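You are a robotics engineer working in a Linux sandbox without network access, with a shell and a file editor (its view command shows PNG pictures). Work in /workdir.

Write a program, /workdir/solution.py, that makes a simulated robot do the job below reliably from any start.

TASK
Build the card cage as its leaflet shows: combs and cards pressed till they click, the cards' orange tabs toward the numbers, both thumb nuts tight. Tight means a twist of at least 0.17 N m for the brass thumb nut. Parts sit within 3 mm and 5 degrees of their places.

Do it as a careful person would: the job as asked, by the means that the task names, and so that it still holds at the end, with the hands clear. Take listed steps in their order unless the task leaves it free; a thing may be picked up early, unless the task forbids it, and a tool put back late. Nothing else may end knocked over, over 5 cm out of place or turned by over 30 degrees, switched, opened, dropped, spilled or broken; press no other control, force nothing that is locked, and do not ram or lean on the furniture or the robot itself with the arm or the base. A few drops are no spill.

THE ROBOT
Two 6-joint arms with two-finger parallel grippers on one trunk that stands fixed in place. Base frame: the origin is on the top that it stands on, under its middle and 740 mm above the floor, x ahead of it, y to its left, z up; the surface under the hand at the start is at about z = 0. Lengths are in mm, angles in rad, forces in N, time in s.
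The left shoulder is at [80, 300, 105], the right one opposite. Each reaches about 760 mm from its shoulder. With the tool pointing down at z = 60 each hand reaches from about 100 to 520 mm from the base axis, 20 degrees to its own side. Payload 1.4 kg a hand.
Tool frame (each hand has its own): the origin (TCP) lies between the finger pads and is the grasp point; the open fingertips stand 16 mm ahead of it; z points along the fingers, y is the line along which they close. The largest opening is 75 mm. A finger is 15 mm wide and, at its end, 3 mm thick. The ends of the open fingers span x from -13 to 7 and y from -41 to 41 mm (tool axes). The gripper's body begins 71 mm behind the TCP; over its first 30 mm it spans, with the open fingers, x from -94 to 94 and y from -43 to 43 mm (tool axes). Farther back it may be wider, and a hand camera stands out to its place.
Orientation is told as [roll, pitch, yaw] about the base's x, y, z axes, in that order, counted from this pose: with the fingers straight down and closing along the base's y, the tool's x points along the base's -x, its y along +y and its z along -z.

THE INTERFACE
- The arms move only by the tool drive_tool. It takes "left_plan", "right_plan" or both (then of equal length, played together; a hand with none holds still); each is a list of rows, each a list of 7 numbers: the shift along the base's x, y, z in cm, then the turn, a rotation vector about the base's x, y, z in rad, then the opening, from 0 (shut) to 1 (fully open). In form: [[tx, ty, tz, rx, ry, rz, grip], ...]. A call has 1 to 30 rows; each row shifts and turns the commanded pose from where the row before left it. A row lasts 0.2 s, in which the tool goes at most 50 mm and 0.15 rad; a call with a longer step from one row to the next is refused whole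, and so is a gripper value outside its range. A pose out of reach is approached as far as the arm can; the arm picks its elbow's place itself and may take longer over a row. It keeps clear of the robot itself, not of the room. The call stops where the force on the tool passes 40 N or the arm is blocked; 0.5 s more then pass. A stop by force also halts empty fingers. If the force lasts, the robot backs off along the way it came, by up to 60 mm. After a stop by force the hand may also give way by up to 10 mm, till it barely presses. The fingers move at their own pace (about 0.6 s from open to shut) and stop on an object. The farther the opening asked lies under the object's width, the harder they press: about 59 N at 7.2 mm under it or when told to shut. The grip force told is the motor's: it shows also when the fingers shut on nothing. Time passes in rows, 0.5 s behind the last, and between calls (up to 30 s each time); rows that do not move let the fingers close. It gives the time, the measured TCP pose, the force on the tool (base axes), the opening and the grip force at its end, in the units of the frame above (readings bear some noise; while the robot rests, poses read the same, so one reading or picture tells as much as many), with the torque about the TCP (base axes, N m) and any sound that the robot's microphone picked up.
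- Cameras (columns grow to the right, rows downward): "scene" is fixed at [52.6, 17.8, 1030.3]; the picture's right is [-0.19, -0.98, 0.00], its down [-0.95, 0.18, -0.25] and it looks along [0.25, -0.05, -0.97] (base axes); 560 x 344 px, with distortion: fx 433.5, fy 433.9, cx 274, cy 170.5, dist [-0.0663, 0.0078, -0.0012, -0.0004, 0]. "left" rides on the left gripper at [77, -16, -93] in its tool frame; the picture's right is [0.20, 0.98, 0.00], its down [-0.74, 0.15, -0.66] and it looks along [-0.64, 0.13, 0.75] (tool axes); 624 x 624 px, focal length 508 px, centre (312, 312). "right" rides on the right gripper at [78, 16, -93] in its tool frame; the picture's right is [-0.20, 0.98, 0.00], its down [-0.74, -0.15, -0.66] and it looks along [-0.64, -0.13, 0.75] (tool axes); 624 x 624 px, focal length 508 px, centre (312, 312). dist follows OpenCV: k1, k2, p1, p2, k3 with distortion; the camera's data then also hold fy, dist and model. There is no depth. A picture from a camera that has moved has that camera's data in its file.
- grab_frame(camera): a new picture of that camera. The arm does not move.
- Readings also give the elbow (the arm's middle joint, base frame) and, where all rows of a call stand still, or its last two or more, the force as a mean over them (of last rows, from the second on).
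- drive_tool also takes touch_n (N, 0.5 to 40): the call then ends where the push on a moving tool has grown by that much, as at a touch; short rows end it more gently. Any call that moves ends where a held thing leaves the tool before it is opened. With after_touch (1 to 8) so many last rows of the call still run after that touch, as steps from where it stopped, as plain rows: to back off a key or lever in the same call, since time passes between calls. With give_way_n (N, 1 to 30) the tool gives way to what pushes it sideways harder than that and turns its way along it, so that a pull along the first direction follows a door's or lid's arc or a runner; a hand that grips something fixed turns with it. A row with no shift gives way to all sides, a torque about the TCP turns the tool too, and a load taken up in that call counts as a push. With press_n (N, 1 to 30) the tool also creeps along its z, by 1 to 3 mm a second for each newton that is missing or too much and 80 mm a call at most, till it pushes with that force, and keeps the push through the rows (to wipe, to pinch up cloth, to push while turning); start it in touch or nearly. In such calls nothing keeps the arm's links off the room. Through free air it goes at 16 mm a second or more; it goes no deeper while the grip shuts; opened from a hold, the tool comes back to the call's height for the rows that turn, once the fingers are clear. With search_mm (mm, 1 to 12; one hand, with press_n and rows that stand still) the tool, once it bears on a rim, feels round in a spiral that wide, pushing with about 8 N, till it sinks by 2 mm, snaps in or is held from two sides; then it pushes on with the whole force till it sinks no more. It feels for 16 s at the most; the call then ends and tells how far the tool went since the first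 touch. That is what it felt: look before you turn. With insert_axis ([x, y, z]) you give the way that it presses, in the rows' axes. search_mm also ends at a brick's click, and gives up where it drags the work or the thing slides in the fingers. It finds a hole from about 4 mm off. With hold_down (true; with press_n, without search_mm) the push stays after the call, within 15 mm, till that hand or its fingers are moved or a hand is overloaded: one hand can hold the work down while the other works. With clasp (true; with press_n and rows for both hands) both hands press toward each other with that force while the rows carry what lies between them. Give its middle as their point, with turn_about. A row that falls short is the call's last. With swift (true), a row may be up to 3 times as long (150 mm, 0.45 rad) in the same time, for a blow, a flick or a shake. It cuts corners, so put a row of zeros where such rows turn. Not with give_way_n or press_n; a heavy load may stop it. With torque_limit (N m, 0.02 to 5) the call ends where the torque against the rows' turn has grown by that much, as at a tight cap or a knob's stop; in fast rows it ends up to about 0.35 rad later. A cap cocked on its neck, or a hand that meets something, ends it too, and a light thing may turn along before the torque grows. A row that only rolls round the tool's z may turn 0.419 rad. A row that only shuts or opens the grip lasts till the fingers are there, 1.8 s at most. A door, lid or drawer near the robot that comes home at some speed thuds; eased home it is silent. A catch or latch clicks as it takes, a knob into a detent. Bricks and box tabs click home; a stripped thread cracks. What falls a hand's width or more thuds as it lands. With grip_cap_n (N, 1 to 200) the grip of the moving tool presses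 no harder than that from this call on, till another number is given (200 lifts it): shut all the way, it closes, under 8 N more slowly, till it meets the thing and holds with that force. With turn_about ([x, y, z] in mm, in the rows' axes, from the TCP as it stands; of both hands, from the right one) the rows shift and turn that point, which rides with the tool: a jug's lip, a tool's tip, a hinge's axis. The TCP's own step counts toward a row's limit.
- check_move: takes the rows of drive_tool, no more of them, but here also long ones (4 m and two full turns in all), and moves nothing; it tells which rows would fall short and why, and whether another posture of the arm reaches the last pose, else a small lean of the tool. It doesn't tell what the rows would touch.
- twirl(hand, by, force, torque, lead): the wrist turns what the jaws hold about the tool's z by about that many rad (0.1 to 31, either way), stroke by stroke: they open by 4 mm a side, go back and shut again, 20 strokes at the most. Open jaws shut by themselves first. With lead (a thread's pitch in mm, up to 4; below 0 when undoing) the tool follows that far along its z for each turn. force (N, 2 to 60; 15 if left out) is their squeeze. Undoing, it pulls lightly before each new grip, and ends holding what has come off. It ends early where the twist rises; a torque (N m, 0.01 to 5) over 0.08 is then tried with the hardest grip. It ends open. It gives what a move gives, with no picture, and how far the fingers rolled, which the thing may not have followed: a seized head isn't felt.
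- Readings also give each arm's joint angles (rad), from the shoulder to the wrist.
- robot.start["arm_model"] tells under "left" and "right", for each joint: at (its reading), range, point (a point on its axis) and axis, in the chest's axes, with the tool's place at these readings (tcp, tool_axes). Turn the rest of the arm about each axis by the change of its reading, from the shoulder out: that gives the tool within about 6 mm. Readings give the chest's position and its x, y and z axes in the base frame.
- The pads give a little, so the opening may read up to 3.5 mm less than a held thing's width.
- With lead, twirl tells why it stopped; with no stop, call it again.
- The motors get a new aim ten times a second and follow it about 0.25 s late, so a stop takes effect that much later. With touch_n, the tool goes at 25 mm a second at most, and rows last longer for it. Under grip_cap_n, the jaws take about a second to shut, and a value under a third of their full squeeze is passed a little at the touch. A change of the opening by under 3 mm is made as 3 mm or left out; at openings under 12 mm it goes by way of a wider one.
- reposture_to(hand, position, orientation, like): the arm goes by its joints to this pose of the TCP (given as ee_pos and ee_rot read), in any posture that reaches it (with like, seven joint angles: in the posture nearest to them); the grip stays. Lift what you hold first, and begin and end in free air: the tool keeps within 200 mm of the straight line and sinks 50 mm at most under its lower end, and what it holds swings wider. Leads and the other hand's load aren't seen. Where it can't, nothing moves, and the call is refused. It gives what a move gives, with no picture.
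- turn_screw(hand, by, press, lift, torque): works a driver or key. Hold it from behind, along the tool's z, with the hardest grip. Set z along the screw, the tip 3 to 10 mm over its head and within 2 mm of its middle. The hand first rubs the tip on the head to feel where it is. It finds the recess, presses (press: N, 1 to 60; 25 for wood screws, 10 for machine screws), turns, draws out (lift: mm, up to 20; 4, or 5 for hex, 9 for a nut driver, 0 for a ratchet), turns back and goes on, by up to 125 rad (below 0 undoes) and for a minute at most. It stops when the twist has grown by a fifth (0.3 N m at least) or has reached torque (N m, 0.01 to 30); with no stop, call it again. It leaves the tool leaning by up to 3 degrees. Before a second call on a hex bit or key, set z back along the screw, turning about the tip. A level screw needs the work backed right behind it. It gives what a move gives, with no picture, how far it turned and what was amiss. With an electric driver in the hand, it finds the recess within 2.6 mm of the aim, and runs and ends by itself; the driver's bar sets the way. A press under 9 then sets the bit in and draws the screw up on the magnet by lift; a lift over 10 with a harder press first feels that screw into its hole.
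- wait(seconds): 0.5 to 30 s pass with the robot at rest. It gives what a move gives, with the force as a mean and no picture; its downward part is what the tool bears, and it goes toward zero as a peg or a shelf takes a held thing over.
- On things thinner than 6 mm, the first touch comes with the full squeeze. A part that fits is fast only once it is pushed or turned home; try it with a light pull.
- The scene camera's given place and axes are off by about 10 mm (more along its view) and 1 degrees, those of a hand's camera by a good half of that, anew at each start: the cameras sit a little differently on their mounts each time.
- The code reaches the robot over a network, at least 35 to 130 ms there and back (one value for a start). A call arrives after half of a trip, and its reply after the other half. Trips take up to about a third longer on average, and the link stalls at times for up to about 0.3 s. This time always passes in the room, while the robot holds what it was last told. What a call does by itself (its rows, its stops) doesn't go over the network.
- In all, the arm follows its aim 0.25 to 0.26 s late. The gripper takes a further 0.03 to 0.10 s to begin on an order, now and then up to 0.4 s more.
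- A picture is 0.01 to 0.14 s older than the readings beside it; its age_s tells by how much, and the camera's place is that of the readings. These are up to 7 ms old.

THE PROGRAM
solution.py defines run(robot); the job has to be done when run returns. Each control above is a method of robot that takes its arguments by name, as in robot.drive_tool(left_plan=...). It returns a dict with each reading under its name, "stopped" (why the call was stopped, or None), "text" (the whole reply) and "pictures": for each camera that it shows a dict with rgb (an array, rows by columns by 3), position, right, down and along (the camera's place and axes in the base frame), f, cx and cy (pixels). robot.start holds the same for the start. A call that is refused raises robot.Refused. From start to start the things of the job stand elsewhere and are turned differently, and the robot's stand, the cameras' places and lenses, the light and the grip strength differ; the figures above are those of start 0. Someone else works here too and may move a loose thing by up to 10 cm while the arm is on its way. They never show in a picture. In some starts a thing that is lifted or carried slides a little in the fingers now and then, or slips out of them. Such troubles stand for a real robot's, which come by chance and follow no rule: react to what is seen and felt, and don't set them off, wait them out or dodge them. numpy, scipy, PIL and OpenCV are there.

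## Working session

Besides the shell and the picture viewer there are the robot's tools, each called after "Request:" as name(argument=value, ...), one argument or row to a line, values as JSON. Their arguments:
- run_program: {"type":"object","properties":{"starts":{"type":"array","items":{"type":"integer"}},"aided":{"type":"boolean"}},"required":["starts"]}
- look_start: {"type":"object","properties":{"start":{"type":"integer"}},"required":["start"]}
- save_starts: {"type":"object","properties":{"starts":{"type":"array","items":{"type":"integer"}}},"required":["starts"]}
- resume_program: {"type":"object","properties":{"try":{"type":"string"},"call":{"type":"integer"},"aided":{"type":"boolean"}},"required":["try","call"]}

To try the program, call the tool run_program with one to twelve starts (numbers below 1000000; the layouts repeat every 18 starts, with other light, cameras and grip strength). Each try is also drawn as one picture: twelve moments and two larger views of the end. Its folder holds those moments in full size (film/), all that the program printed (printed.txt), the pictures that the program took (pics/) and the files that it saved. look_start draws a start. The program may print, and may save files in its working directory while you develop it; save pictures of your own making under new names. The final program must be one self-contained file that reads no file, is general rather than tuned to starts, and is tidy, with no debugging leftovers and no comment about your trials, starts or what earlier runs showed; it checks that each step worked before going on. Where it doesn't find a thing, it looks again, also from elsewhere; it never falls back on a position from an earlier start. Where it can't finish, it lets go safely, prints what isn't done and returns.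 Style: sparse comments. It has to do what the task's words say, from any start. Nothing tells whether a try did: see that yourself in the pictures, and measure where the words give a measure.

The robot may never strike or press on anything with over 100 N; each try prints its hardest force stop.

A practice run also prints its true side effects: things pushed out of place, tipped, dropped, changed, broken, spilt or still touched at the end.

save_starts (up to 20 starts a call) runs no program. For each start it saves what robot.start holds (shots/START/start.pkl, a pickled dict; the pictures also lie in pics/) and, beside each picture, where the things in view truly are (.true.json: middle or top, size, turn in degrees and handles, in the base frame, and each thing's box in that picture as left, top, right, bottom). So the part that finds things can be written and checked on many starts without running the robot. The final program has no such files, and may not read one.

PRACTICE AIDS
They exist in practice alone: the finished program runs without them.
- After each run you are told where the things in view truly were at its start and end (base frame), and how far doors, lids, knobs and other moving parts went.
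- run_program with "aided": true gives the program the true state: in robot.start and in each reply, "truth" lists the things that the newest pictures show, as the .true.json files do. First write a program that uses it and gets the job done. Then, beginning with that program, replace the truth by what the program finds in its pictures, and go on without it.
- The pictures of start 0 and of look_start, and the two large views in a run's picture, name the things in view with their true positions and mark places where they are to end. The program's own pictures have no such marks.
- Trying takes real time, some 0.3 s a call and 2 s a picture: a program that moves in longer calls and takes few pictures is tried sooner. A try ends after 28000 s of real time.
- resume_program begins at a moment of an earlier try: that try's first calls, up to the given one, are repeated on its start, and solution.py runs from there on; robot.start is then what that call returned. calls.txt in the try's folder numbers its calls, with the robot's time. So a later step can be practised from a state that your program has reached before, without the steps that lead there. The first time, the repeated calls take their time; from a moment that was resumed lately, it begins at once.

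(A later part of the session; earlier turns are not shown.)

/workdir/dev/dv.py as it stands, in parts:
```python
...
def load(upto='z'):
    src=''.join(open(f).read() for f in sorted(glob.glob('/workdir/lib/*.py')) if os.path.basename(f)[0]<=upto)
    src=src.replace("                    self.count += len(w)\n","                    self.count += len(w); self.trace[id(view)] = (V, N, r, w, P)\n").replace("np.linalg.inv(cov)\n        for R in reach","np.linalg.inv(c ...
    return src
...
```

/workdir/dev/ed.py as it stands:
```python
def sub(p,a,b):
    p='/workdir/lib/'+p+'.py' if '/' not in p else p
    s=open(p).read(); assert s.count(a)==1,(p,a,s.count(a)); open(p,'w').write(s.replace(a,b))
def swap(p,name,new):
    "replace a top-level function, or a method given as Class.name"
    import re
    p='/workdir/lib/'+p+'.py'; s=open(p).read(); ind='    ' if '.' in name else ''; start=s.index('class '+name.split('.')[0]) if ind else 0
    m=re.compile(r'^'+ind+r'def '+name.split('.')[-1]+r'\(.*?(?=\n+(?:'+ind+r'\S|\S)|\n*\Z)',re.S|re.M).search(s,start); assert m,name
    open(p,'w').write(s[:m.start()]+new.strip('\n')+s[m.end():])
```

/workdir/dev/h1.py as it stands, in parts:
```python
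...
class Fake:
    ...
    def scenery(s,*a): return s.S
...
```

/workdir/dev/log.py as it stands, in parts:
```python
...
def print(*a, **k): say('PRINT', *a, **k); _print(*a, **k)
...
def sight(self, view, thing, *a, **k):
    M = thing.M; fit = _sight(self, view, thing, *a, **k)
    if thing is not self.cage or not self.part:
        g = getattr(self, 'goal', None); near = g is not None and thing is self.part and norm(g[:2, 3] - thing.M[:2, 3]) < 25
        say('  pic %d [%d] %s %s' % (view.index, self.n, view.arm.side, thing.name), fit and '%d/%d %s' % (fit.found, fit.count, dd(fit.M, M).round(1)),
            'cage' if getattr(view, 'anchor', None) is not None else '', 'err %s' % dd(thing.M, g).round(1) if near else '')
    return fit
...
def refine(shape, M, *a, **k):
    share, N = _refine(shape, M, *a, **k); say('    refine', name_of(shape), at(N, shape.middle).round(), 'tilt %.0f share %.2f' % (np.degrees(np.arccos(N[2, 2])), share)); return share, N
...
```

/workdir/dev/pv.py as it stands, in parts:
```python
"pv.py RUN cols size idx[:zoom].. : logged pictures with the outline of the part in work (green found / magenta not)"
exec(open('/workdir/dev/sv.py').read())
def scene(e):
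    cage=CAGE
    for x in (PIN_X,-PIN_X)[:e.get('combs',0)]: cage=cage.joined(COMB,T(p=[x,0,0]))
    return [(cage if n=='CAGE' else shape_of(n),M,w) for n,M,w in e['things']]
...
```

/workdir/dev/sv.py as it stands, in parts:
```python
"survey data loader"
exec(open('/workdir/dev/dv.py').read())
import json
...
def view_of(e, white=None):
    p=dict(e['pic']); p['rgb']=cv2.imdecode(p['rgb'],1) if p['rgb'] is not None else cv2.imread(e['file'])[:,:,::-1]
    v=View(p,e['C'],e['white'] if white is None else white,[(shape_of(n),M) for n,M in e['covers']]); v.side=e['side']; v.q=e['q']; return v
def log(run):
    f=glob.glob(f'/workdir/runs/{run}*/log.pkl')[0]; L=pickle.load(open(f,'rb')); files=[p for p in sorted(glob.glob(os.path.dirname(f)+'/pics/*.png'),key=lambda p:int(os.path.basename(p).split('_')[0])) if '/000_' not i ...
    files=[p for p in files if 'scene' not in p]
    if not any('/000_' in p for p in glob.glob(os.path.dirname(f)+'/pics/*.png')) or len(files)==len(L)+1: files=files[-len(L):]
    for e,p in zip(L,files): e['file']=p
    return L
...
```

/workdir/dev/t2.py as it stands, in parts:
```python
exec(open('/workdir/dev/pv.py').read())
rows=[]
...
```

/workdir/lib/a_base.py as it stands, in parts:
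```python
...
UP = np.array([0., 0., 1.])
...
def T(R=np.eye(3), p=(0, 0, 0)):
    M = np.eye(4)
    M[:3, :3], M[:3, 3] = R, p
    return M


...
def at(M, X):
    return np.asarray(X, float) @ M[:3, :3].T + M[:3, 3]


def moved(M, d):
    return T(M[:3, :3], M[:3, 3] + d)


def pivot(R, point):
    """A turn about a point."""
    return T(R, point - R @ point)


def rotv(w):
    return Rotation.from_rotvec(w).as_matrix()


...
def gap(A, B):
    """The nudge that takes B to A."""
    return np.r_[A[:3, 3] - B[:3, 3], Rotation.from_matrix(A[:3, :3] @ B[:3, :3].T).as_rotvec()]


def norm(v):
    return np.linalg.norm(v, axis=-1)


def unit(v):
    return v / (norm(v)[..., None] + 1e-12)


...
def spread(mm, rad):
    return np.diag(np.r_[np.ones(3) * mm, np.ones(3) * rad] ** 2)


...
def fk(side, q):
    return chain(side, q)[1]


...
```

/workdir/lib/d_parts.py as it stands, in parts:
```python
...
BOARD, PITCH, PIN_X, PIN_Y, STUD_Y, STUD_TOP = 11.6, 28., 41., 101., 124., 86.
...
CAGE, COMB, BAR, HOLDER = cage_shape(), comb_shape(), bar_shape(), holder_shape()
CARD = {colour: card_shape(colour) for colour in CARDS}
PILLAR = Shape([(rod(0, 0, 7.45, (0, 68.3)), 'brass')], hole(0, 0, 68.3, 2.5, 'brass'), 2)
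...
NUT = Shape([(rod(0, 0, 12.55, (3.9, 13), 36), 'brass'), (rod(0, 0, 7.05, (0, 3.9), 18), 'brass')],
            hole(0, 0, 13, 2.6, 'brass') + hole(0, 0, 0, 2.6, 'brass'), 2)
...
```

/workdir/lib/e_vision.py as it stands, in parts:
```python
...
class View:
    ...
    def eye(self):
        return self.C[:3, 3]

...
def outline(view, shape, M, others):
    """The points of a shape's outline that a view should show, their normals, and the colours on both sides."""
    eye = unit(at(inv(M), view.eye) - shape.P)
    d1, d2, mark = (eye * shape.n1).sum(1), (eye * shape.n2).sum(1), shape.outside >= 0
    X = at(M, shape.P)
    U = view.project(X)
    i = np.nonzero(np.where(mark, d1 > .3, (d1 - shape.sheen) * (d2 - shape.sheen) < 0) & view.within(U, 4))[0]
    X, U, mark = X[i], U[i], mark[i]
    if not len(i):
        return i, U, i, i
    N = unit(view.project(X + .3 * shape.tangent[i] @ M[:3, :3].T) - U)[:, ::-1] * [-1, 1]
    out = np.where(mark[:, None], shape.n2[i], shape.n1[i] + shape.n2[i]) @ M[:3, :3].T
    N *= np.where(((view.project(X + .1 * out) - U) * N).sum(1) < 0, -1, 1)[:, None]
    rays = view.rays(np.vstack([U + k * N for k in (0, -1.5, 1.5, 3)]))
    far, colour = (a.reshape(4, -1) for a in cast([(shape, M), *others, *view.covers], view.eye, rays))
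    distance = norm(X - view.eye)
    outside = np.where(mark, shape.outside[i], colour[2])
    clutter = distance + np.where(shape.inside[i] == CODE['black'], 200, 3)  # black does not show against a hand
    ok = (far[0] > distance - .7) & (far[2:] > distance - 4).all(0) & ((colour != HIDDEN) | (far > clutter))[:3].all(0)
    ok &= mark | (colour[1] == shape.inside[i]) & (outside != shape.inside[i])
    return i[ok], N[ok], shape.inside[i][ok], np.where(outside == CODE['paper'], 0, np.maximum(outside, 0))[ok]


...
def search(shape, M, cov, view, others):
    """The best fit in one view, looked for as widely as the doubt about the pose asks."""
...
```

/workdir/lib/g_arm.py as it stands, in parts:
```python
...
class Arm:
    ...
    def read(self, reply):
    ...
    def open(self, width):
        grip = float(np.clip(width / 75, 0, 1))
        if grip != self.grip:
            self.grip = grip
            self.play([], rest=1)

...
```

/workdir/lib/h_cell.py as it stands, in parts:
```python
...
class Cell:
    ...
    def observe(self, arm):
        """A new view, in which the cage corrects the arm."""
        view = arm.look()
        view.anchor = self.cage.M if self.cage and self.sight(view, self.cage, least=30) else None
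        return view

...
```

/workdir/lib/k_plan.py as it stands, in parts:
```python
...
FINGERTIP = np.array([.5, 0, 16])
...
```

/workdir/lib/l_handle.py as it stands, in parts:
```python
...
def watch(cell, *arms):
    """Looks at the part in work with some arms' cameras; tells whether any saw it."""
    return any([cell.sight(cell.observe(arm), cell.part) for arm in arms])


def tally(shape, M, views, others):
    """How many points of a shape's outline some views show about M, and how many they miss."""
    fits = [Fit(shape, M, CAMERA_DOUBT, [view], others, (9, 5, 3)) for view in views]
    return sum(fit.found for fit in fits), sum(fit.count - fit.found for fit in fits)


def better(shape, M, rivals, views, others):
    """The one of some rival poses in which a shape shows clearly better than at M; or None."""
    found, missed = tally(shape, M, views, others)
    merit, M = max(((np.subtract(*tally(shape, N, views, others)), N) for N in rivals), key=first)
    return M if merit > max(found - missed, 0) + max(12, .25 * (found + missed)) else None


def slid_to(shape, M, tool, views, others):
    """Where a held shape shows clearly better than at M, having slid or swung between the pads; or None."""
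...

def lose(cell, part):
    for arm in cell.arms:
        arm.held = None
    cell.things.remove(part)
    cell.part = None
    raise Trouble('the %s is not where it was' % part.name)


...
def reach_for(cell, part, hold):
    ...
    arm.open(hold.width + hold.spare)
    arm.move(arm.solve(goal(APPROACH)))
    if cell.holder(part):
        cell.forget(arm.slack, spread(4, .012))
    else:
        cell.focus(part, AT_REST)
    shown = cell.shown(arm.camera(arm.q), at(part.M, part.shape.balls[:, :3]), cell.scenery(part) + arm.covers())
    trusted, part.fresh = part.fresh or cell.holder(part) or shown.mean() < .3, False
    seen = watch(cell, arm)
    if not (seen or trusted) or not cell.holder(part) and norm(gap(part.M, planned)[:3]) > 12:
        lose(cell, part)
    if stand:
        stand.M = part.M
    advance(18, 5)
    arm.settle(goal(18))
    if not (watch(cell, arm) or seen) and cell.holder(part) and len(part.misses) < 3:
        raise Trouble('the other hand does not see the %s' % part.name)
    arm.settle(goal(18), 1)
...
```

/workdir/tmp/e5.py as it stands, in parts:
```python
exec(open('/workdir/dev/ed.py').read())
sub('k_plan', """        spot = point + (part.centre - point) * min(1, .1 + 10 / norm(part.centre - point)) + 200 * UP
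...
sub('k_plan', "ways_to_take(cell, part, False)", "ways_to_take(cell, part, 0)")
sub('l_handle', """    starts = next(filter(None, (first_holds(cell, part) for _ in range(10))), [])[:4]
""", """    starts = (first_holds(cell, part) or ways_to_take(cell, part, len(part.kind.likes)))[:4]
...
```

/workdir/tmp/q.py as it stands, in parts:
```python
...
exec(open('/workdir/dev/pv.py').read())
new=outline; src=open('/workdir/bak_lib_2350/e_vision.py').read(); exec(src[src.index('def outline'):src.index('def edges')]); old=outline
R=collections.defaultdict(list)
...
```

```bash
cd /workdir && cat > dev/e1.py <<'EOF'
exec(open('/workdir/dev/ed.py').read())
sub('e_vision','''    return i[ok], N[ok], shape.inside[i][ok]''','''    spots = np.rint(U * distance.mean() / view.f) @ [1, 1e4]  # a face seen edge-on piles up its edges
    ok = np.nonzero(ok)[0][np.unique(spots[ok], return_index=True)[1]]
    return i[ok], N[ok], shape.inside[i][ok]''')
sub('l_handle','''def lose(cell''','''def mistaken(shape, M, views, others):
    """Where along its length a comb or the bar shows clearly better than at M; or None."""
    rivals = [M @ T(p=[0, k * PITCH / 2, 0]) for k in range(-7, 8) if k]
    return better(shape, M, rivals, views, others) if shape.high[1] > 100 else None


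def lose(cell''')
EOF
python3 dev/e1.py; awk 'length>120' lib/*.py
cat > dev/t3.py <<'EOF'
exec(open('/workdir/dev/pv.py').read())
for run in sys.argv[1:]:
    L=log(run); out=[]
    for k,e in enumerate(L):
        S=scene(e); w=[(s,M) for s,M,x in S if x]
        if not w or w[0][0] not in (COMB,BAR): continue
        v=view_of(e); s,M=w[0]; others=[(a,b) for a,b,x in S if not x]
        f,m=tally(s,M,[v],others)
        r=max(((np.subtract(*tally(s,M@T(p=[0,j*14,0]),[v],others)),j) for j in range(-7,8) if j))
        tr=[np.array(t['centre'])-at(M,s.middle) for t in e['truth'] or [] if ('comb' if s is COMB else 'bar') in t['name']]
        err=(min(tr,key=norm)@M[:3,:3]).round() if tr else None
        hit=r[0]>max(f-m,0)+max(12,.25*(f+m))
        if hit or r[0]>f-m or err is not None and abs(err[1])>18: print(run[-3:],k,'comb' if s is COMB else 'bar',e['side'][0],e['held'],'%d/%d'%(f,f+m),'merit',f-m,'rival',int(r[0]),r[1]*14,'HIT' if hit else '',err,flush=True)
EOF
(timeout 550 python3 dev/t3.py 055_start148 > tmp/o1.txt &  timeout 550 python3 dev/t3.py 055_start157 055_start144 > tmp/o2.txt; wait); cat tmp/o1.txt tmp/o2.txt
```

```text
148 67 comb l None 107/225 merit -11 rival 124 42 HIT [ 2. 48. -0.]
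148 68 comb l None 98/214 merit -18 rival 159 56 HIT [ 3. 47. -2.]
148 69 comb l comb 61/156 merit -34 rival 89 56 HIT [ 1. 48. -0.]
148 70 comb l comb 54/159 merit -51 rival 49 98 HIT [-3. 51.  6.]
148 71 comb r None 59/85 merit 33 rival 46 42  [ 0. 49. 11.]
148 72 comb r None 58/117 merit -1 rival 29 -70  [-1. 49. 10.]
148 73 comb r comb 47/65 merit 29 rival 61 42 HIT [ 1. 47.  6.]
148 74 comb l None 84/212 merit -44 rival 201 42 HIT [ 4. 39.  2.]
148 75 comb r comb 55/67 merit 43 rival 66 56 HIT [ 4. 53.  1.]
148 76 comb l None 119/222 merit 16 rival 215 56 HIT [ 6. 52.  1.]
148 77 comb r comb 55/68 merit 42 rival 62 56 HIT [ 5. 53.  2.]
148 78 comb l None 120/229 merit 11 rival 203 56 HIT [ 5. 53.  1.]
148 79 comb r comb 56/69 merit 43 rival 62 56 HIT [ 5. 53.  1.]
148 80 comb l None 140/254 merit 26 rival 226 56 HIT [ 5. 52.  1.]
148 81 comb r comb 53/68 merit 38 rival 62 56 HIT [ 5. 53.  1.]
148 82 comb l None 127/250 merit 4 rival 207 56 HIT [ 5. 52.  1.]
148 83 comb r comb 54/68 merit 40 rival 62 56 HIT [ 5. 53.  1.]
148 84 comb l None 138/261 merit 15 rival 204 56 HIT [ 5. 53.  3.]
148 85 comb r comb 43/65 merit 21 rival 33 56  [ 4. 54.  4.]
148 86 comb l None 162/272 merit 52 rival 232 56 HIT [ 7. 53.  4.]
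148 87 comb r None 82/95 merit 69 rival 120 56 HIT [ 4. 54.  1.]
148 88 comb r None 108/134 merit 82 rival 170 56 HIT [ 4. 53.  0.]
148 89 comb r None 103/135 merit 71 rival 155 56 HIT [ 4. 53.  0.]
148 90 comb r comb 47/68 merit 26 rival 63 56 HIT [ 5. 53.  1.]
148 91 comb l None 116/211 merit 21 rival 197 56 HIT [ 5. 51.  1.]
148 92 comb r comb 47/68 merit 26 rival 71 56 HIT [ 5. 53.  1.]
148 93 comb l None 116/229 merit 3 rival 188 56 HIT [ 5. 53.  1.]
148 94 comb r comb 48/67 merit 29 rival 62 56 HIT [ 5. 53.  1.]
148 95 comb l None 141/261 merit 21 rival 190 56 HIT [ 5. 53.  2.]
148 96 comb r comb 45/68 merit 22 rival 67 56 HIT [ 4. 54.  1.]
148 97 comb l None 142/266 merit 18 rival 211 56 HIT [ 4. 54.  4.]
148 98 comb r comb 46/68 merit 24 rival 53 56 HIT [ 5. 53.  0.]
148 99 comb l None 160/260 merit 60 rival 244 56 HIT [ 5. 53.  0.]
148 100 comb r None 79/98 merit 60 rival 110 56 HIT [ 4. 54.  1.]
148 101 comb r None 106/135 merit 77 rival 175 56 HIT [ 5. 54.  0.]
148 102 comb r None 105/135 merit 75 rival 163 56 HIT [ 5. 53.  0.]
148 103 comb r comb 46/67 merit 25 rival 74 56 HIT [ 4. 54.  0.]
148 104 comb l None 118/211 merit 25 rival 205 56 HIT [ 5. 53.  0.]
148 105 comb r comb 47/68 merit 26 rival 73 56 HIT [ 5. 53. -0.]
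148 106 comb l None 121/228 merit 14 rival 190 56 HIT [ 4. 53. -1.]
148 107 comb r comb 47/67 merit 27 rival 69 56 HIT [ 4. 53.  0.]
148 108 comb l None 127/236 merit 18 rival 172 56 HIT [ 4. 54.  0.]
148 109 comb r comb 46/67 merit 25 rival 65 56 HIT [ 4. 54.  0.]
148 110 comb l None 142/251 merit 33 rival 197 56 HIT [ 5. 53.  5.]
148 111 comb r comb 47/65 merit 29 rival 51 56 HIT [ 5. 53.  0.]
148 112 comb l None 29/270 merit -212 rival -176 14  [-24.  53. -27.]
148 113 comb r None 80/127 merit 33 rival 39 -56  [-18.  53. -18.]
148 293 bar r bar 51/53 merit 49 rival 53 14  [ 4. -3.  1.]
157 55 comb l None 144/201 merit 87 rival 112 42  [ 3.  6. -6.]
157 56 comb l None 109/171 merit 47 rival 87 28  [ 3.  5. -6.]
157 57 comb l comb 29/77 merit -19 rival 46 28 HIT [ 3. -2. 31.]
157 59 comb r None 12/173 merit -149 rival -53 98  [-0. -4. 32.]
157 60 comb r None 13/172 merit -146 rival -65 84  [ 0. -5. 32.]
157 61 comb l comb 24/67 merit -19 rival 34 14 HIT [ 0. -6. 34.]
157 62 comb r None 24/290 merit -242 rival -143 98  [ 0. -6. 33.]
157 63 comb r None 15/274 merit -244 rival -195 -98  [ 0. -5. 34.]
157 67 comb l comb 19/109 merit -71 rival -5 98  [-1. 24. 12.]
157 68 comb r None 104/293 merit -85 rival -60 -28  [-2. 22. 12.]
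157 69 comb l comb 63/107 merit 19 rival 45 14  [-4. 21.  9.]
157 70 comb r None 140/293 merit -13 rival 114 28 HIT [-2. 22.  8.]
157 71 comb l comb 72/107 merit 37 rival 64 28 HIT [-3. 21.  9.]
157 72 comb r None 141/293 merit -11 rival 106 28 HIT [-3. 21. 10.]
157 73 comb l comb 76/108 merit 44 rival 74 28 HIT [-3. 21.  9.]
157 74 comb r None 132/284 merit -20 rival 90 28 HIT [-3. 22.  9.]
157 75 comb l comb 71/103 merit 39 rival 50 14  [-3. 21.  9.]
157 76 comb r None 51/209 merit -107 rival -56 28  [-2. 20. 11.]
157 77 comb l None 123/187 merit 59 rival 104 28  [-4. 23.  5.]
157 78 comb l None 138/201 merit 75 rival 81 -14  [-2. 25.  5.]
157 79 comb l None 88/128 merit 48 rival 86 28 HIT [-2. 26.  4.]
157 80 comb l comb 67/99 merit 35 rival 53 42  [-1. 18. 17.]
157 81 comb l comb 91/121 merit 61 rival 61 -14  [ 1. 20. 14.]
157 82 comb r None 13/163 merit -137 rival -45 98  [ 1. 20. 14.]
157 83 comb r None 10/162 merit -142 rival -51 98  [ 1. 20. 14.]
157 84 comb l comb 80/118 merit 42 rival 69 28  [ 0. 19. 16.]
157 85 comb r None 18/259 merit -223 rival -132 70  [-0. 19. 15.]
157 86 comb r None 21/268 merit -226 rival -133 98  [ 0. 19. 16.]
157 97 comb r None 99/282 merit -84 rival -11 28  [-2. -1. -3.]
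157 269 bar r bar 61/61 merit 61 rival 65 14  [-3.  2. -2.]
157 271 bar r bar 57/57 merit 57 rival 61 14  [-3. -1.  1.]
157 273 bar r bar 56/56 merit 56 rival 59 14  [-3. -1.  1.]
157 275 bar r bar 52/53 merit 51 rival 53 14  [-2. -1.  1.]
157 277 bar r bar 50/55 merit 45 rival 48 14  [-3. -1.  1.]
144 53 comb r None 103/272 merit -66 rival -30 -28  [-12.   2.  -0.]
144 65 comb l None 133/180 merit 86 rival 89 42  [-11.   3.  -2.]
144 237 bar r bar 68/68 merit 68 rival 71 14  [-11.   3.   0.]
144 255 bar r bar 63/67 merit 59 rival 63 14  [-10.  -8.   2.]
144 256 bar l None 138/142 merit 134 rival 138 14  [-11.  -9.   2.]
144 263 bar r bar 57/57 merit 57 rival 58 14  [-11.   3.   0.]
```

```bash
cd /workdir && cat > dev/e1.py <<'EOF'
exec(open('/workdir/dev/ed.py').read())
swap('l_handle','better','''def better(shape, M, rivals, views, others):
    """The one of some rival poses in which a shape shows clearly better than at M; or None."""
    found, missed = tally(shape, M, views, others)
    if not rivals or found > 7 * missed + 10:
        return None
    merit, M = max(((np.subtract(*tally(shape, N, views, others)), N) for N in rivals), key=first)
    return M if merit > max(found - missed, 0) + max(12, .25 * (found + missed)) else None
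''')
swap('l_handle','slid_to','''def lengthwise(shape, M):
    """Poses along the length of a comb or the bar, which look much like M."""
    return [M @ T(p=[0, k * PITCH / 2, 0]) for k in range(-7, 8) if k and shape.high[1] > 100]


def slid_to(shape, M, tool, views, others):
    """Where a held shape shows clearly better than at M, having slid or swung between the pads; or None."""
    (found, missed), rivals = tally(shape, M, views, others), lengthwise(shape, M)
    if found <= 3 * missed + 10:
        closing, axes = tool[:3, 1], np.kron(np.eye(2), tool[:3, :3])
        starts = [moved(M, by * unit(closing * closing[2] - UP)) for by in (0, 10, 20, 30)]
        starts += [pivot(rotv(by * closing), at(tool, FINGERTIP / 2)) @ M for by in (.25, -.25, .5, -.5)]
        rivals += [refine(shape, N, axes @ spread([4, .7, 4], [.02, .1, .02]) @ axes.T, views, others)[1] for N in starts]
    return better(shape, M, rivals, views, others)
''')
swap('l_handle','mistaken','')
EOF
python3 dev/e1.py; sed -n 1,50p lib/l_handle.py; cat > dev/t4.py <<'EOF'
exec(open('/workdir/dev/pv.py').read())
L=log('055_start157')
def part(e): return [(s,M) for s,M,x in scene(e) if x][0]
for k,M in ((55,None),(56,None),(57,part(L[56])[1])):
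    e=L[k]; v=view_of(e); s,M1=part(e); M=M1 if M is None else M; others=[(a,b) for a,b,x in scene(e) if not x]
    tr=[np.array(t['centre']) for t in e['truth'] if 'comb' in t['name']]; tr=min(tr,key=lambda t:norm(t-at(M,s.middle)))
    err=lambda N:((tr-at(N,s.middle))@M[:3,:3]).round()
    print(k,tally(s,M,[v],others),err(M))
    if k<57:
        f=search(s,moved(M,[-3.6,-6.8,-8.1]),spread(5,.02),v,others); print('  search',f.found,f.count,err(f.M),gap(f.M,M)[3:]*57)
        continue
    tool=fk(e['side'],e['q'])
    closing, axes = tool[:3, 1], np.kron(np.eye(2), tool[:3, :3])
    starts = [moved(M, by * unit(closing * closing[2] - UP)) for by in (0, 10, 20, 30)]
    starts += [pivot(rotv(by * closing), at(tool, FINGERTIP / 2)) @ M for by in (.25, -.25, .5, -.5)]
    for N in starts:
        N=refine(s, N, axes @ spread([4, .7, 4], [.02, .1, .02]) @ axes.T, [v], others)[1]
        print('  ',tally(s,N,[v],others),err(N),gap(N,M)[3:]*57)
    N=slid_to(s,M,tool,[v],others); print(N is not None and err(N))
EOF
timeout 300 python3 dev/t4.py
```

```text
# ---------------------------------------------------------------- handling parts

IN_HAND = spread([2.5, .7, 2.5], [.02, .04, .02])
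SLID = spread([9, 1, 7], [.03, .15, .03])
AT_REST = spread([3, 3, 1.5], [.02, .02, .03])
CREEP = spread([.4, .1, .4], [.002, .005, .002])


def watch(cell, *arms):
    """Looks at the part in work with some arms' cameras; tells whether any saw it."""
    return any([cell.sight(cell.observe(arm), cell.part) for arm in arms])


def tally(shape, M, views, others):
    """How many points of a shape's outline some views show about M, and how many they miss."""
    fits = [Fit(shape, M, CAMERA_DOUBT, [view], others, (9, 5, 3)) for view in views]
    return sum(fit.found for fit in fits), sum(fit.count - fit.found for fit in fits)


def better(shape, M, rivals, views, others):
    """The one of some rival poses in which a shape shows clearly better than at M; or None."""
    found, missed = tally(shape, M, views, others)
    if not rivals or found > 7 * missed + 10:
        return None
    merit, M = max(((np.subtract(*tally(shape, N, views, others)), N) for N in rivals), key=first)
    return M if merit > max(found - missed, 0) + max(12, .25 * (found + missed)) else None


def lengthwise(shape, M):
    """Poses along the length of a comb or the bar, which look much like M."""
    return [M @ T(p=[0, k * PITCH / 2, 0]) for k in range(-7, 8) if k and shape.high[1] > 100]


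def slid_to(shape, M, tool, views, others):
    """Where a held shape shows clearly better than at M, having slid or swung between the pads; or None."""
    (found, missed), rivals = tally(shape, M, views, others), lengthwise(shape, M)
    if found <= 3 * missed + 10:
        closing, axes = tool[:3, 1], np.kron(np.eye(2), tool[:3, :3])
        starts = [moved(M, by * unit(closing * closing[2] - UP)) for by in (0, 10, 20, 30)]
        starts += [pivot(rotv(by * closing), at(tool, FINGERTIP / 2)) @ M for by in (.25, -.25, .5, -.5)]
        rivals += [refine(shape, N, axes @ spread([4, .7, 4], [.02, .1, .02]) @ axes.T, views, others)[1] for N in starts]
    return better(shape, M, rivals, views, others)





def lose(cell, part):
    for arm in cell.arms:
        arm.held = None
55 (np.int64(144), np.int64(57)) [ 3.  6. -6.]
  search 143 167 [ 2. -5.  5.] [-2.21  0.88  0.2 ]
56 (np.int64(109), np.int64(62)) [ 3.  5. -6.]
  search 115 133 [1. 0. 4.] [-2.33 -0.02  0.9 ]
57 (np.int64(83), np.int64(30)) [ 3.  5. -7.]
   (np.int64(87), np.int64(2)) [ 3.  2. -2.] [-1.03  0.16  0.38]
   (np.int64(87), np.int64(0)) [3. 3. 1.] [-1.24 -0.13  0.61]
   (np.int64(88), np.int64(1)) [3. 5. 4.] [-1.5  -0.45  0.86]
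   (np.int64(75), np.int64(13)) [ 2.  7. 13.] [-3.3   2.13  0.38]
   (np.int64(85), np.int64(3)) [ 3. -1.  2.] [-0.98  1.49 -0.35]
   (np.int64(77), np.int64(11)) [ 3.  3. -8.] [-0.28 -2.05  1.15]
   (np.int64(24), np.int64(51)) [  4. -13.  17.] [ -1.98  25.43 -16.68]
   (np.int64(49), np.int64(62)) [  3.   5. -30.] [  3.99 -23.41  15.76]
[3. 3. 1.]
```

```bash
cd /workdir && cat > dev/e1.py <<'EOF'
exec(open('/workdir/dev/ed.py').read())
sub('l_handle','''    return better(shape, M, rivals, views, others)





def lose''','''    return better(shape, M, rivals, views, others)


def lose''')
sub('l_handle','''        rivals += [refine(shape, N, axes @ spread([4, .7, 4], [.02, .1, .02]) @ axes.T, views, others)[1] for N in starts]
''','''        doubt = axes @ spread([4, .7, 4], [.02, .1, .02]) @ axes.T
        rivals += [refine(shape, N, doubt, views, others)[1] for N in starts]
''')
sub('l_handle','''    seen = watch(cell, arm)
    if not (seen or trusted) or''','''    seen = cell.sight(view := cell.observe(arm), part)
    if seen and not trusted:
        seen = better(part.shape, part.M, lengthwise(part.shape, part.M), [view], cell.scenery(part)) is None
    if not (seen or trusted) or''')
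EOF
python3 dev/e1.py; awk 'length>120' lib/*.py; F='^    refine\|drive_tool \[.head pan, tilt: \[[-0-9., ]*\].\]'; sed -n 462,490p runs/055_start148/dev.txt | grep -v "$F" | cut -c1-200; echo; sed -n 128,200p runs/055_start144/dev.txt | grep -v "$F" | cut -c1-200
```

```text
  pic 113 [353] right comb 120/169 [-9.3 -0.  -0.5 -0.1 -3.3 -0.1] cage err [-9.3  0.  -0.5 -0.  -3.2 -0.1]
< insert widths [74.9, 24.1] [362.1 -57.1  28.7]
      truth guide comb [345.0, -4.0, 10.0] 90.0 102
      truth guide comb [459.0, -60.0, 30.0] -90.0 0
< fit TROUBLE the comb is not home yet
> recover [353] t=690 real=1012
PRINT trying again: the comb is not home yet
> fit [353] t=690 real=1012 comb [362. -57.  29.] 
> take [353] t=690 real=1014 comb [362. -57.  29.] r 0.5 G[ 0 -3 35] z[ 0.   0.2 -1. ] sp14
> reach_for [354] t=695 real=1016 comb [362. -57.  29.] r 0.5 G[ 0 -3 35] z[ 0.   0.2 -1. ] sp14
  pic 114 [357] right comb None cage err [-9.3  0.  -0.5 -0.  -3.2 -0.1]
> lose [357] t=698 real=1020 comb [362. -57.  29.]
< lose TROUBLE the comb is not where it was
< reach_for TROUBLE the comb is not where it was
< take TROUBLE the comb is not where it was
< fit TROUBLE the comb is not where it was
> recover [357] t=698 real=1020
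PRINT trying again: the comb is not where it was
> fit [357] t=698 real=1020 comb [362. -57.  29.] 
> seek [357] t=698 real=1020 comb [362. -57.  29.]
  pic 115 [361] right cage 412/507 [-0.6 -0.4 -0.6 -0.1  0.1  0.1]  
  pic 116 [363] right cage 461/478 [ 0.2 -0.6  1.2 -0.2 -0.   0. ]  
  pic 117 [365] right cage 347/523 [ 1.5 -1.9  0.4 -0.1 -0.  -0.2]  
  pic 118 [367] right cage 314/418 [-1.3 -0.2 -1.3  0.   0.2 -0. ]  
  pic 119 [369] right cage 97/100 [-0.3 -0.2 -0.6 -0.   0.   0.1]  
  pic 120 [372] left cage 86/93 [-2.   0.6 -1.3  0.1  0.1 -0.1]  
  pic 121 [374] left cage 252/326 [-2.3 -0.6 -1.6  0.2  0.1 -0.2]  
  pic 122 [376] left cage 57/75 [ 0.2 -0.8 -0.1 -0.1 -0.  -0.1]  
  pic 123 [378] left cage 384/515 [-0.6 -0.6 -0.3  0.   0.1 -0.1]  

      truth guide comb [302.0, -95.0, 18.0] -85.0 0
      truth guide comb [262.0, -111.0, 54.0] -90.0 1
> insert [141] t=344 real=486 left 
  pic 53 [145] right comb 169/205 [ 0.5  0.4  0.2  0.1 -0.4 -0.1] cage err [ 0.2  1.1 28.5  4.2 -0.9  0.2]
  pic 54 [145] left comb 117/125 [-0.2 -0.2 -0.8 -0.1  0.2  0.2] cage err [ 0.2  1.1 28.1  4.2 -0.8  0.4]
  pic 55 [151] right comb 179/204 [ 0.1 -0.   0.3  0.   0.  -0. ] cage err [ 1.2 -1.3 19.2 -0.2 -0.3  0.1]
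  pic 56 [151] left comb 119/125 [-0.  -0.1 -0.3 -0.1  0.   0. ] cage err [ 1.2 -1.4 19.1 -0.2 -0.3  0.1]
  pic 57 [157] right comb 174/202 [ 0.2  0.2  0.5  0.  -0.  -0.1] cage err [-0.8  1.1 11.8  0.4  0.2 -0.1]
  pic 58 [157] left comb 117/125 [-0.1 -0.1 -0.4 -0.   0.   0. ] cage err [-0.8  1.1 11.7  0.4  0.2 -0.1]
  pic 59 [162] right comb 185/205 [ 0.1  0.2  0.1  0.1 -0.  -0. ] cage err [-0.1  0.3 15.3  0.2 -0.  -0. ]
  pic 60 [162] left comb 118/125 [-0.1 -0.2 -0.2 -0.1  0.   0. ] cage err [-0.1  0.2 15.2  0.1 -0.  -0. ]
> enter [162] t=370 real=545  
  pic 61 [165] right comb 117/153 [ 0.1  0.3  0.4  0.1 -0.  -0. ] cage err [-0.  -0.3  1.4 -0.3 -0.4  0. ]
  pic 62 [165] left comb 98/125 [ 0.  -0.2 -0.3 -0.1 -0.   0.1] cage err [ 0.  -0.3  1.3 -0.3 -0.4  0.1]
< enter widths [11.2, 75.0] [ 470.2 -113.    30.5]
      truth guide comb [459.0, -110.0, 31.0] -90.0 0
    push 10 F [ 1.   0.2 12.4] T [ 0.4   0.18 -0.13] [-1.5 -0.2 -2.1 -0.3 -0.4  0.2]
    push 3 F [0.6 0.9 0.1] T [-0.12  0.02 -0.04] [-0.8 -0.5  0.9 -0.2 -0.4  0. ]
  pic 63 [172] right comb 141/174 [0.3 0.2 1.1 0.  0.1 0.2] cage err [0.3 0.2 1.1 0.  0.1 0.2]
  pic 64 [172] left comb 105/134 [-0.3 -0.1  0.  -0.1 -0.2  0. ] cage err [ 0.1  0.1  1.1 -0.1 -0.2  0.2]
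< insert widths [24.1, 75.0] [ 470.3 -112.6   30.3]
      truth guide comb [459.0, -110.0, 31.0] -90.0 0
< fit TROUBLE the comb is not home yet
> recover [172] t=380 real=556
PRINT trying again: the comb is not home yet
> fit [174] t=384 real=557 comb [ 470. -113.   30.] 
> take [174] t=384 real=558 comb [ 470. -113.   30.] l 1.7 G[ 0 78 39] z[ 0.  -0.5 -0.9] sp24
> reach_for [175] t=386 real=559 comb [ 470. -113.   30.] l 1.7 G[ 0 78 39] z[ 0.  -0.5 -0.9] sp24
  pic 65 [178] left comb 144/200 [-0.8  0.3  2.7  1.9  1.5 -0.2] cage err [-0.7  0.4  3.7  1.8  1.3  0. ]
  pic 66 [180] left comb 158/206 [ 0.1  0.3 -0.5 -0.2 -0.6  0.1] cage err [-0.6  0.7  3.5  1.6  0.7  0.1]
< reach_for widths [11.0, 75.0] [ 469.9 -112.6   32.7]
      truth guide comb [459.0, -110.0, 31.0] -90.0 0
< take TROUBLE out of reach
< take widths [11.0, 75.0] [ 469.9 -112.9   42.2]
      truth guide comb [459.0, -110.0, 42.0] -90.0 1
< fit TROUBLE out of reach
> recover [189] t=400 real=567
PRINT trying again: out of reach
> fit [189] t=400 real=567 comb [ 470. -113.   42.] 
> examine [189] t=400 real=567 comb [ 470. -113.   42.]
  HUNT comb views 67 70 patch 188.0 -73.0 454.0 192.0 -> 0.80 [322.  59. 216.] tilt 8 truth {} cpu 14
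```

```bash
cd /workdir && cat lib/j_survey.py; cat > dev/t5.py <<'EOF'
exec(open('/workdir/dev/pv.py').read())
for run in sys.argv[1:]:
    L=log(run); k0=next(k for k,e in enumerate(L) if any(x for _,_,x in e['things']))
    S=[(s,M) for s,M,x in scene(L[k0])]; views=[view_of(e) for e in L[6:k0]]
    print(run,' '.join('%s%.2f'%({COMB:'C',BAR:'B',NUT:'n',PILLAR:'p'}.get(s,'c'),refine(s,M,spread(2,.02),views,S[:j]+S[j+1:])[0]) for j,(s,M) in enumerate(S) if s in (COMB,BAR,NUT,PILLAR) or s in CARD.values()),flush=True)
EOF
R="055_start144 055_start146 055_start148 055_start150 055_start151 055_start152"
mkdir -p tmp/old; sed "s#/workdir/lib/#/workdir/bak_lib_0120/#" dev/dv.py > tmp/old/dv.py; sed "s#/workdir/dev/dv.py#/workdir/tmp/old/dv.py#" dev/sv.py > tmp/old/sv.py; sed "s#/workdir/dev/sv.py#/workdir/tmp/old/sv.py#" dev/pv.py > tmp/old/pv.py;  sed "s#/workdir/dev/pv.py#/workdir/tmp/old/pv.py#" dev/t5.py > tmp/old/t5.py
(timeout 500 python3 dev/t5.py $R > tmp/o1.txt & timeout 500 python3 tmp/old/t5.py $R > tmp/o2.txt; wait); paste -d'\n' tmp/o2.txt tmp/o1.txt
```

```text
# ---------------------------------------------------------------- getting to know the room

PLAINNESS = ('bar', 'red card', 'green card', 'yellow card', 'blue card', 'pillar', 'nut', 'black card', 'comb',
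             'white card')


def learn_camera(arm):
    """Finds the camera's white and its place on the hand."""
    views = []
    for turn in (0, .45, .9):
        q = ik(arm.side, T(DOWN, [220, 300 * SIGN[arm.side], 140]))
        arm.move(np.r_[-turn * SIGN[arm.side], q[1:]])
        views.append(arm.look())
    arm.white = table_white(views)
    arm.find_mount([view.picture for view in views])
    arm.park()


def spot_cage(view, near):
    """The share of the cage's outline that a view shows at the likeliest place, and that place."""
    plan = Plan([view], near[:2] - (200, 300), near[:2] + (200, 300), [])
    fits = [search(CAGE, M @ T(p=[0, k * PITCH, 0]), spread(25, .06), view, [])
            for score, M in plan.candidates(BOARD_TOP, T(p=[0, 0, BOARD]), np.arange(-6, 7) * .08, 2)
            for k in (0, 2, -2) if score > .1]
    fit = max(fits, key=lambda fit: 3 * fit.found - 2 * max(fit.count, 150), default=None)
    if not fit or fit.found < 100:
        return 0, None
    ray = fit.M[:3, 3] - view.eye
    return fit.share, T(Rz(gap(fit.M, T())[5]), view.eye + ray * (BOARD - view.eye[2]) / ray[2])


def find_cage(cell):
    """Finds the cage in a view that holds all of it, as its slots are easily miscounted."""
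    outskirts = box((-60, 0, 60), (-140, 0, 140), [0])
    for y, arm in itertools.product((-140, 60, -300, 260), cell.arms[::-1]):
        M, views = T(p=[390, y, BOARD]), []
        while len(views) < 3 and (view := cell.glance(arm, at(M, outskirts), 400, views)):
            views.append(view)
            share, M = spot_cage(view, M[:3, 3])
            if share < .55:
                break
            if share > .9 - .05 * len(views) and cell.shown(view.C, at(M, outskirts * .85), view.covers).mean() > .75:
                cell.cage = Thing('cage', CAGE, M)
                cell.forget(FRAME, spread([25, 25, .3], [.001, .001, .1]))
                if cell.sight(view, cell.cage, share - .05, 100):
                    cell.add(cell.cage)
                    return arm
                cell.cage = None
    raise Trouble('the cage is not to be seen')


def calibrate(cell, arm):
    """Learns an arm's errors from views of the cage."""
    views = []
    for _ in range(9):
        view = cell.glance(arm, at(cell.cage.M, box((-50, 0, 50), np.arange(-2, 3) * 55, [13])), 240, views)
        views += [view] if view else []
        anchored = [view for view in views if view.anchor is not None]
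        if len(anchored) == 5:
            break
    return anchored


def patch(cell, x=(-400, 240), y=(-365, 485)):
    """Corners of a patch of the table, given from the cage's middle."""
    middle = cell.cage.M[:2, 3]
    return np.maximum(middle + (x[0], y[0]), (20, -900)), middle + (x[1], y[1])


def find_leaflet(cell, views):
    for times in (2, 4):
        cell.scan(*patch(cell, (60, 140), (-340, 340)), times, views)
        plan = Plan(views, *patch(cell, (50, 220), (-365, 400)), cell.scenery())
        score, M = plan.candidates(LEAFLET_FOOT, T(), np.arange(-20, 21) * .015, 1)[0]
        if score > .35:
            cell.add(Thing('leaflet', LEAFLET, M @ T(p=[85, 0, 0])))
            cell.unseen.pop()
            return


def variants(thing, M):
    """Poses that are easily mistaken for M."""
    if thing.kind is COMBS:
        over = [M @ T(Rx(PI), [0, 0, 35.2])] if M[2, 2] < .5 else []
        return [M @ T(p=[0, y, 0]) for y in (14, -14, 28, -28)] + over
    if thing.kind is BARS:
        level = T(Rz(np.arctan2(-M[0, 1], M[1, 1])), at(M, BAR.middle))
        return [level @ T(Ry(roll)) @ T(p=-BAR.middle) for roll in (0, .25, -.25, .5, -.5)]
    return [M @ T(Rz(PI))] if thing.kind is CARD_KIND else []


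def find(cell, things, views, low, high):
    """Looks for things within a patch of the table, and gives those that it has not found."""
    plan, missing = Plan(views, low, high, cell.scenery()), []
    for thing in things:
        kind = thing.kind
        stand = [kind.stand] if kind.stand else []
        taken = [(each.M, (96, 225)) for each in cell.things if each.name == 'leaflet']
        taken += [(each.M, (50, 24)) for each in cell.things if each.name == 'stand' and kind is RESTS]

        def tried(M):
            return refine(thing.shape, M, kind.doubt, views, cell.scenery() + [(shape, M) for shape in stand])

        options = [option for rest, angles in kind.rests
                   for option in plan.candidates(thing.shape, rest, angles, 3, taken)]
        fits = [tried(M) for score, M in options if score > max(.15, .65 * max(map(first, options)))]
        for share, M in sorted(fits, key=first, reverse=True)[:1 + (kind is COMBS)]:
            fits += map(tried, variants(thing, M) if share > .25 else [])
        share, M = max(fits, key=first, default=(0, None))
        if share > (.6 if kind is RESTS else .47):
            thing.M = M
            new = [thing] + [Thing('stand', shape, M) for shape in stand]
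            plan.cover([(each.shape, each.M) for each in map(cell.add, new)])
        else:
            missing.append(thing)
    return missing


def levelled(shape, M):
    """The two poses next to M in which a shape lies or stands squarely."""
    axes = sorted(M[:3, :3].T * np.sign(M[2, :3, None] + 1e-9), key=lambda axis: -axis[2])[:2]
    return [pivot(Rotation.align_vectors(UP, axis)[0].as_matrix(), at(M, shape.middle)) @ M for axis in axes]


def buried(cell, shape, M):
    """The share of a shape's faces that would lie well within the cage."""
    points, _, codes = shape.skin
    X = (at(M, points[codes == codes[0]])[:, None] + 2.5 * np.vstack([np.eye(3), -np.eye(3)])).reshape(-1, 3)
    return cell.cage.shape.contains(at(inv(cell.cage.M), X)).reshape(-1, 6).all(1).mean()


def hunt(cell, part, views, low, high, levels=np.arange(2, 135, 4), hints=()):
    """How well the likeliest pose of a part fits some views, and that pose; the part may lie in any way."""
    shape = part.shape

    def tried(score, M, doubt=.08):
        share, M = refine(shape, M, spread(4, [doubt, doubt, .08]), views, cell.scenery(part))
        return share * np.sqrt(score / options[0][0]) * ramp(buried(cell, shape, M), .35, .05), M, score

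    options = Plan(views, low, high, cell.scenery(part)).poses(shape, levels) if views else []
    options = [(score, M) for score, M in options if score > 0 and buried(cell, shape, M) < .2
               and (np.abs(at(M, shape.middle)[:2] - (low + high) / 2) < (high - low) / 2 + 15).all()][:10]
    options += [(.8 * max(map(first, options), default=1), M) for M in hints]
    fits = []
    for score, M in options:
        if score > max(map(first, fits), default=0) ** 2 * options[0][0]:
            fits.append(tried(score, M))
    if not fits:
        return 0, None
    _, M, score = max(fits, key=first)
    fits += [tried(score, N, .02) for N in levelled(shape, M)]
    M = max(fits, key=first)[1]
    turned = [Rx(PI)] * (part.kind in (COMBS, NUTS)) + [Ry(PI / 2)] * (part.kind in (COMBS, BARS))
    fits += [tried(score, M @ pivot(R, shape.middle)) for R in turned]
    fits += [tried(score, max(fits, key=first)[1] @ T(p=[0, y, 0])) for y in (14, -14) * (part.kind is COMBS)]
    quality, M, _ = max(fits, key=first)
    return quality, M @ pivot(Ry(PI), shape.middle) if part.kind is BARS and M[2, 2] < 0 else M


def explore(cell):
    """Calibrates the arms and finds everything; gives the parts."""
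    for arm in cell.arms:
        arm.park()
    for arm in cell.arms:
        learn_camera(arm)
    arm = find_cage(cell)
    views = calibrate(cell, arm)
    cell.add(Thing('bench', BENCH, cell.cage.M))
    cell.unseen[1:] = [block((cell.cage.M[0, 3] + 62, 900), (-900, 900), (0, 275))]
    views += calibrate(cell, arm.other)
    cell.fix_frame()
    for view in views:
        D = cell.cage.M @ inv(view.anchor)
        view.C, view.covers = D @ view.C, [(shape, D @ M) for shape, M in view.covers]
    cell.things[-1].M = cell.cage.M
    find_leaflet(cell, views)
    parts = [Thing(name, shape, kind=kind) for name, shape, kind, _ in STEPS]
    missing = [Thing('tray', TRAY, kind=TRAYS)] + sorted(parts, key=lambda part: PLAINNESS.index(part.name))
    missing += [Thing('rest', REST, kind=RESTS) for _ in range(2)]
    for times in (3, 5, 8):
        missing = find(cell, missing, cell.scan(*patch(cell), times, views), *patch(cell))
        if not set(missing) & set(parts):
            break
    del cell.unseen[0]
    return parts


055_start144 B0.82 c0.93 c0.92 c0.93 c0.90 c0.91 p0.92 p0.83 n0.90 n0.76 c0.77 C0.84 C0.80 c0.89
055_start144 B0.82 c0.93 c0.92 c0.93 c0.90 c0.91 p0.92 p0.84 n0.90 n0.75 c0.77 C0.88 C0.84 c0.89
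055_start146 B0.95 c0.95 c0.92 c0.69 c0.85 c0.83 p0.78 p0.83 n0.92 n0.86 c0.74 C0.79 C0.82 c0.83
055_start146 B0.95 c0.95 c0.92 c0.69 c0.85 c0.82 p0.69 p0.83 n0.92 n0.89 c0.74 C0.82 C0.81 c0.83
055_start148 B0.86 c0.94 c0.88 c0.75 c0.86 c0.87 p0.95 p0.94 n0.88 n0.85 c0.91 C0.95 C0.84 c0.92
055_start148 B0.86 c0.94 c0.88 c0.77 c0.86 c0.87 p0.94 p0.93 n0.88 n0.84 c0.91 C0.81 C0.84 c0.93
055_start150 B0.97 c0.81 c0.91 c0.82 c0.89 c0.90 p0.94 p0.93 n0.92 n0.73 c0.80 C0.91 C0.92 c0.90
055_start150 B0.97 c0.79 c0.90 c0.82 c0.89 c0.90 p0.95 p0.93 n0.92 n0.73 c0.83 C0.90 C0.87 c0.90
055_start151 B0.97 c0.91 c0.88 c0.92 c0.94 c0.90 p0.93 p0.93 n0.91 n0.82 c0.86 C0.92 C0.89 c0.91
055_start151 B0.97 c0.91 c0.88 c0.92 c0.94 c0.90 p0.93 p0.93 n0.92 n0.82 c0.86 C0.92 C0.74 c0.91
055_start152 B0.94 c0.91 c0.86 c0.79 c0.85 c0.93 p0.92 p0.91 n0.89 n0.89 c0.85 C0.92 C0.89 c0.91
055_start152 B0.94 c0.91 c0.88 c0.78 c0.85 c0.93 p0.92 p0.90 n0.89 n0.89 c0.85 C0.84 C0.86 c0.91
```

```bash
cd /workdir; LIMIT=3300 ./mk dev/log.py
```

```text
(no output)
```

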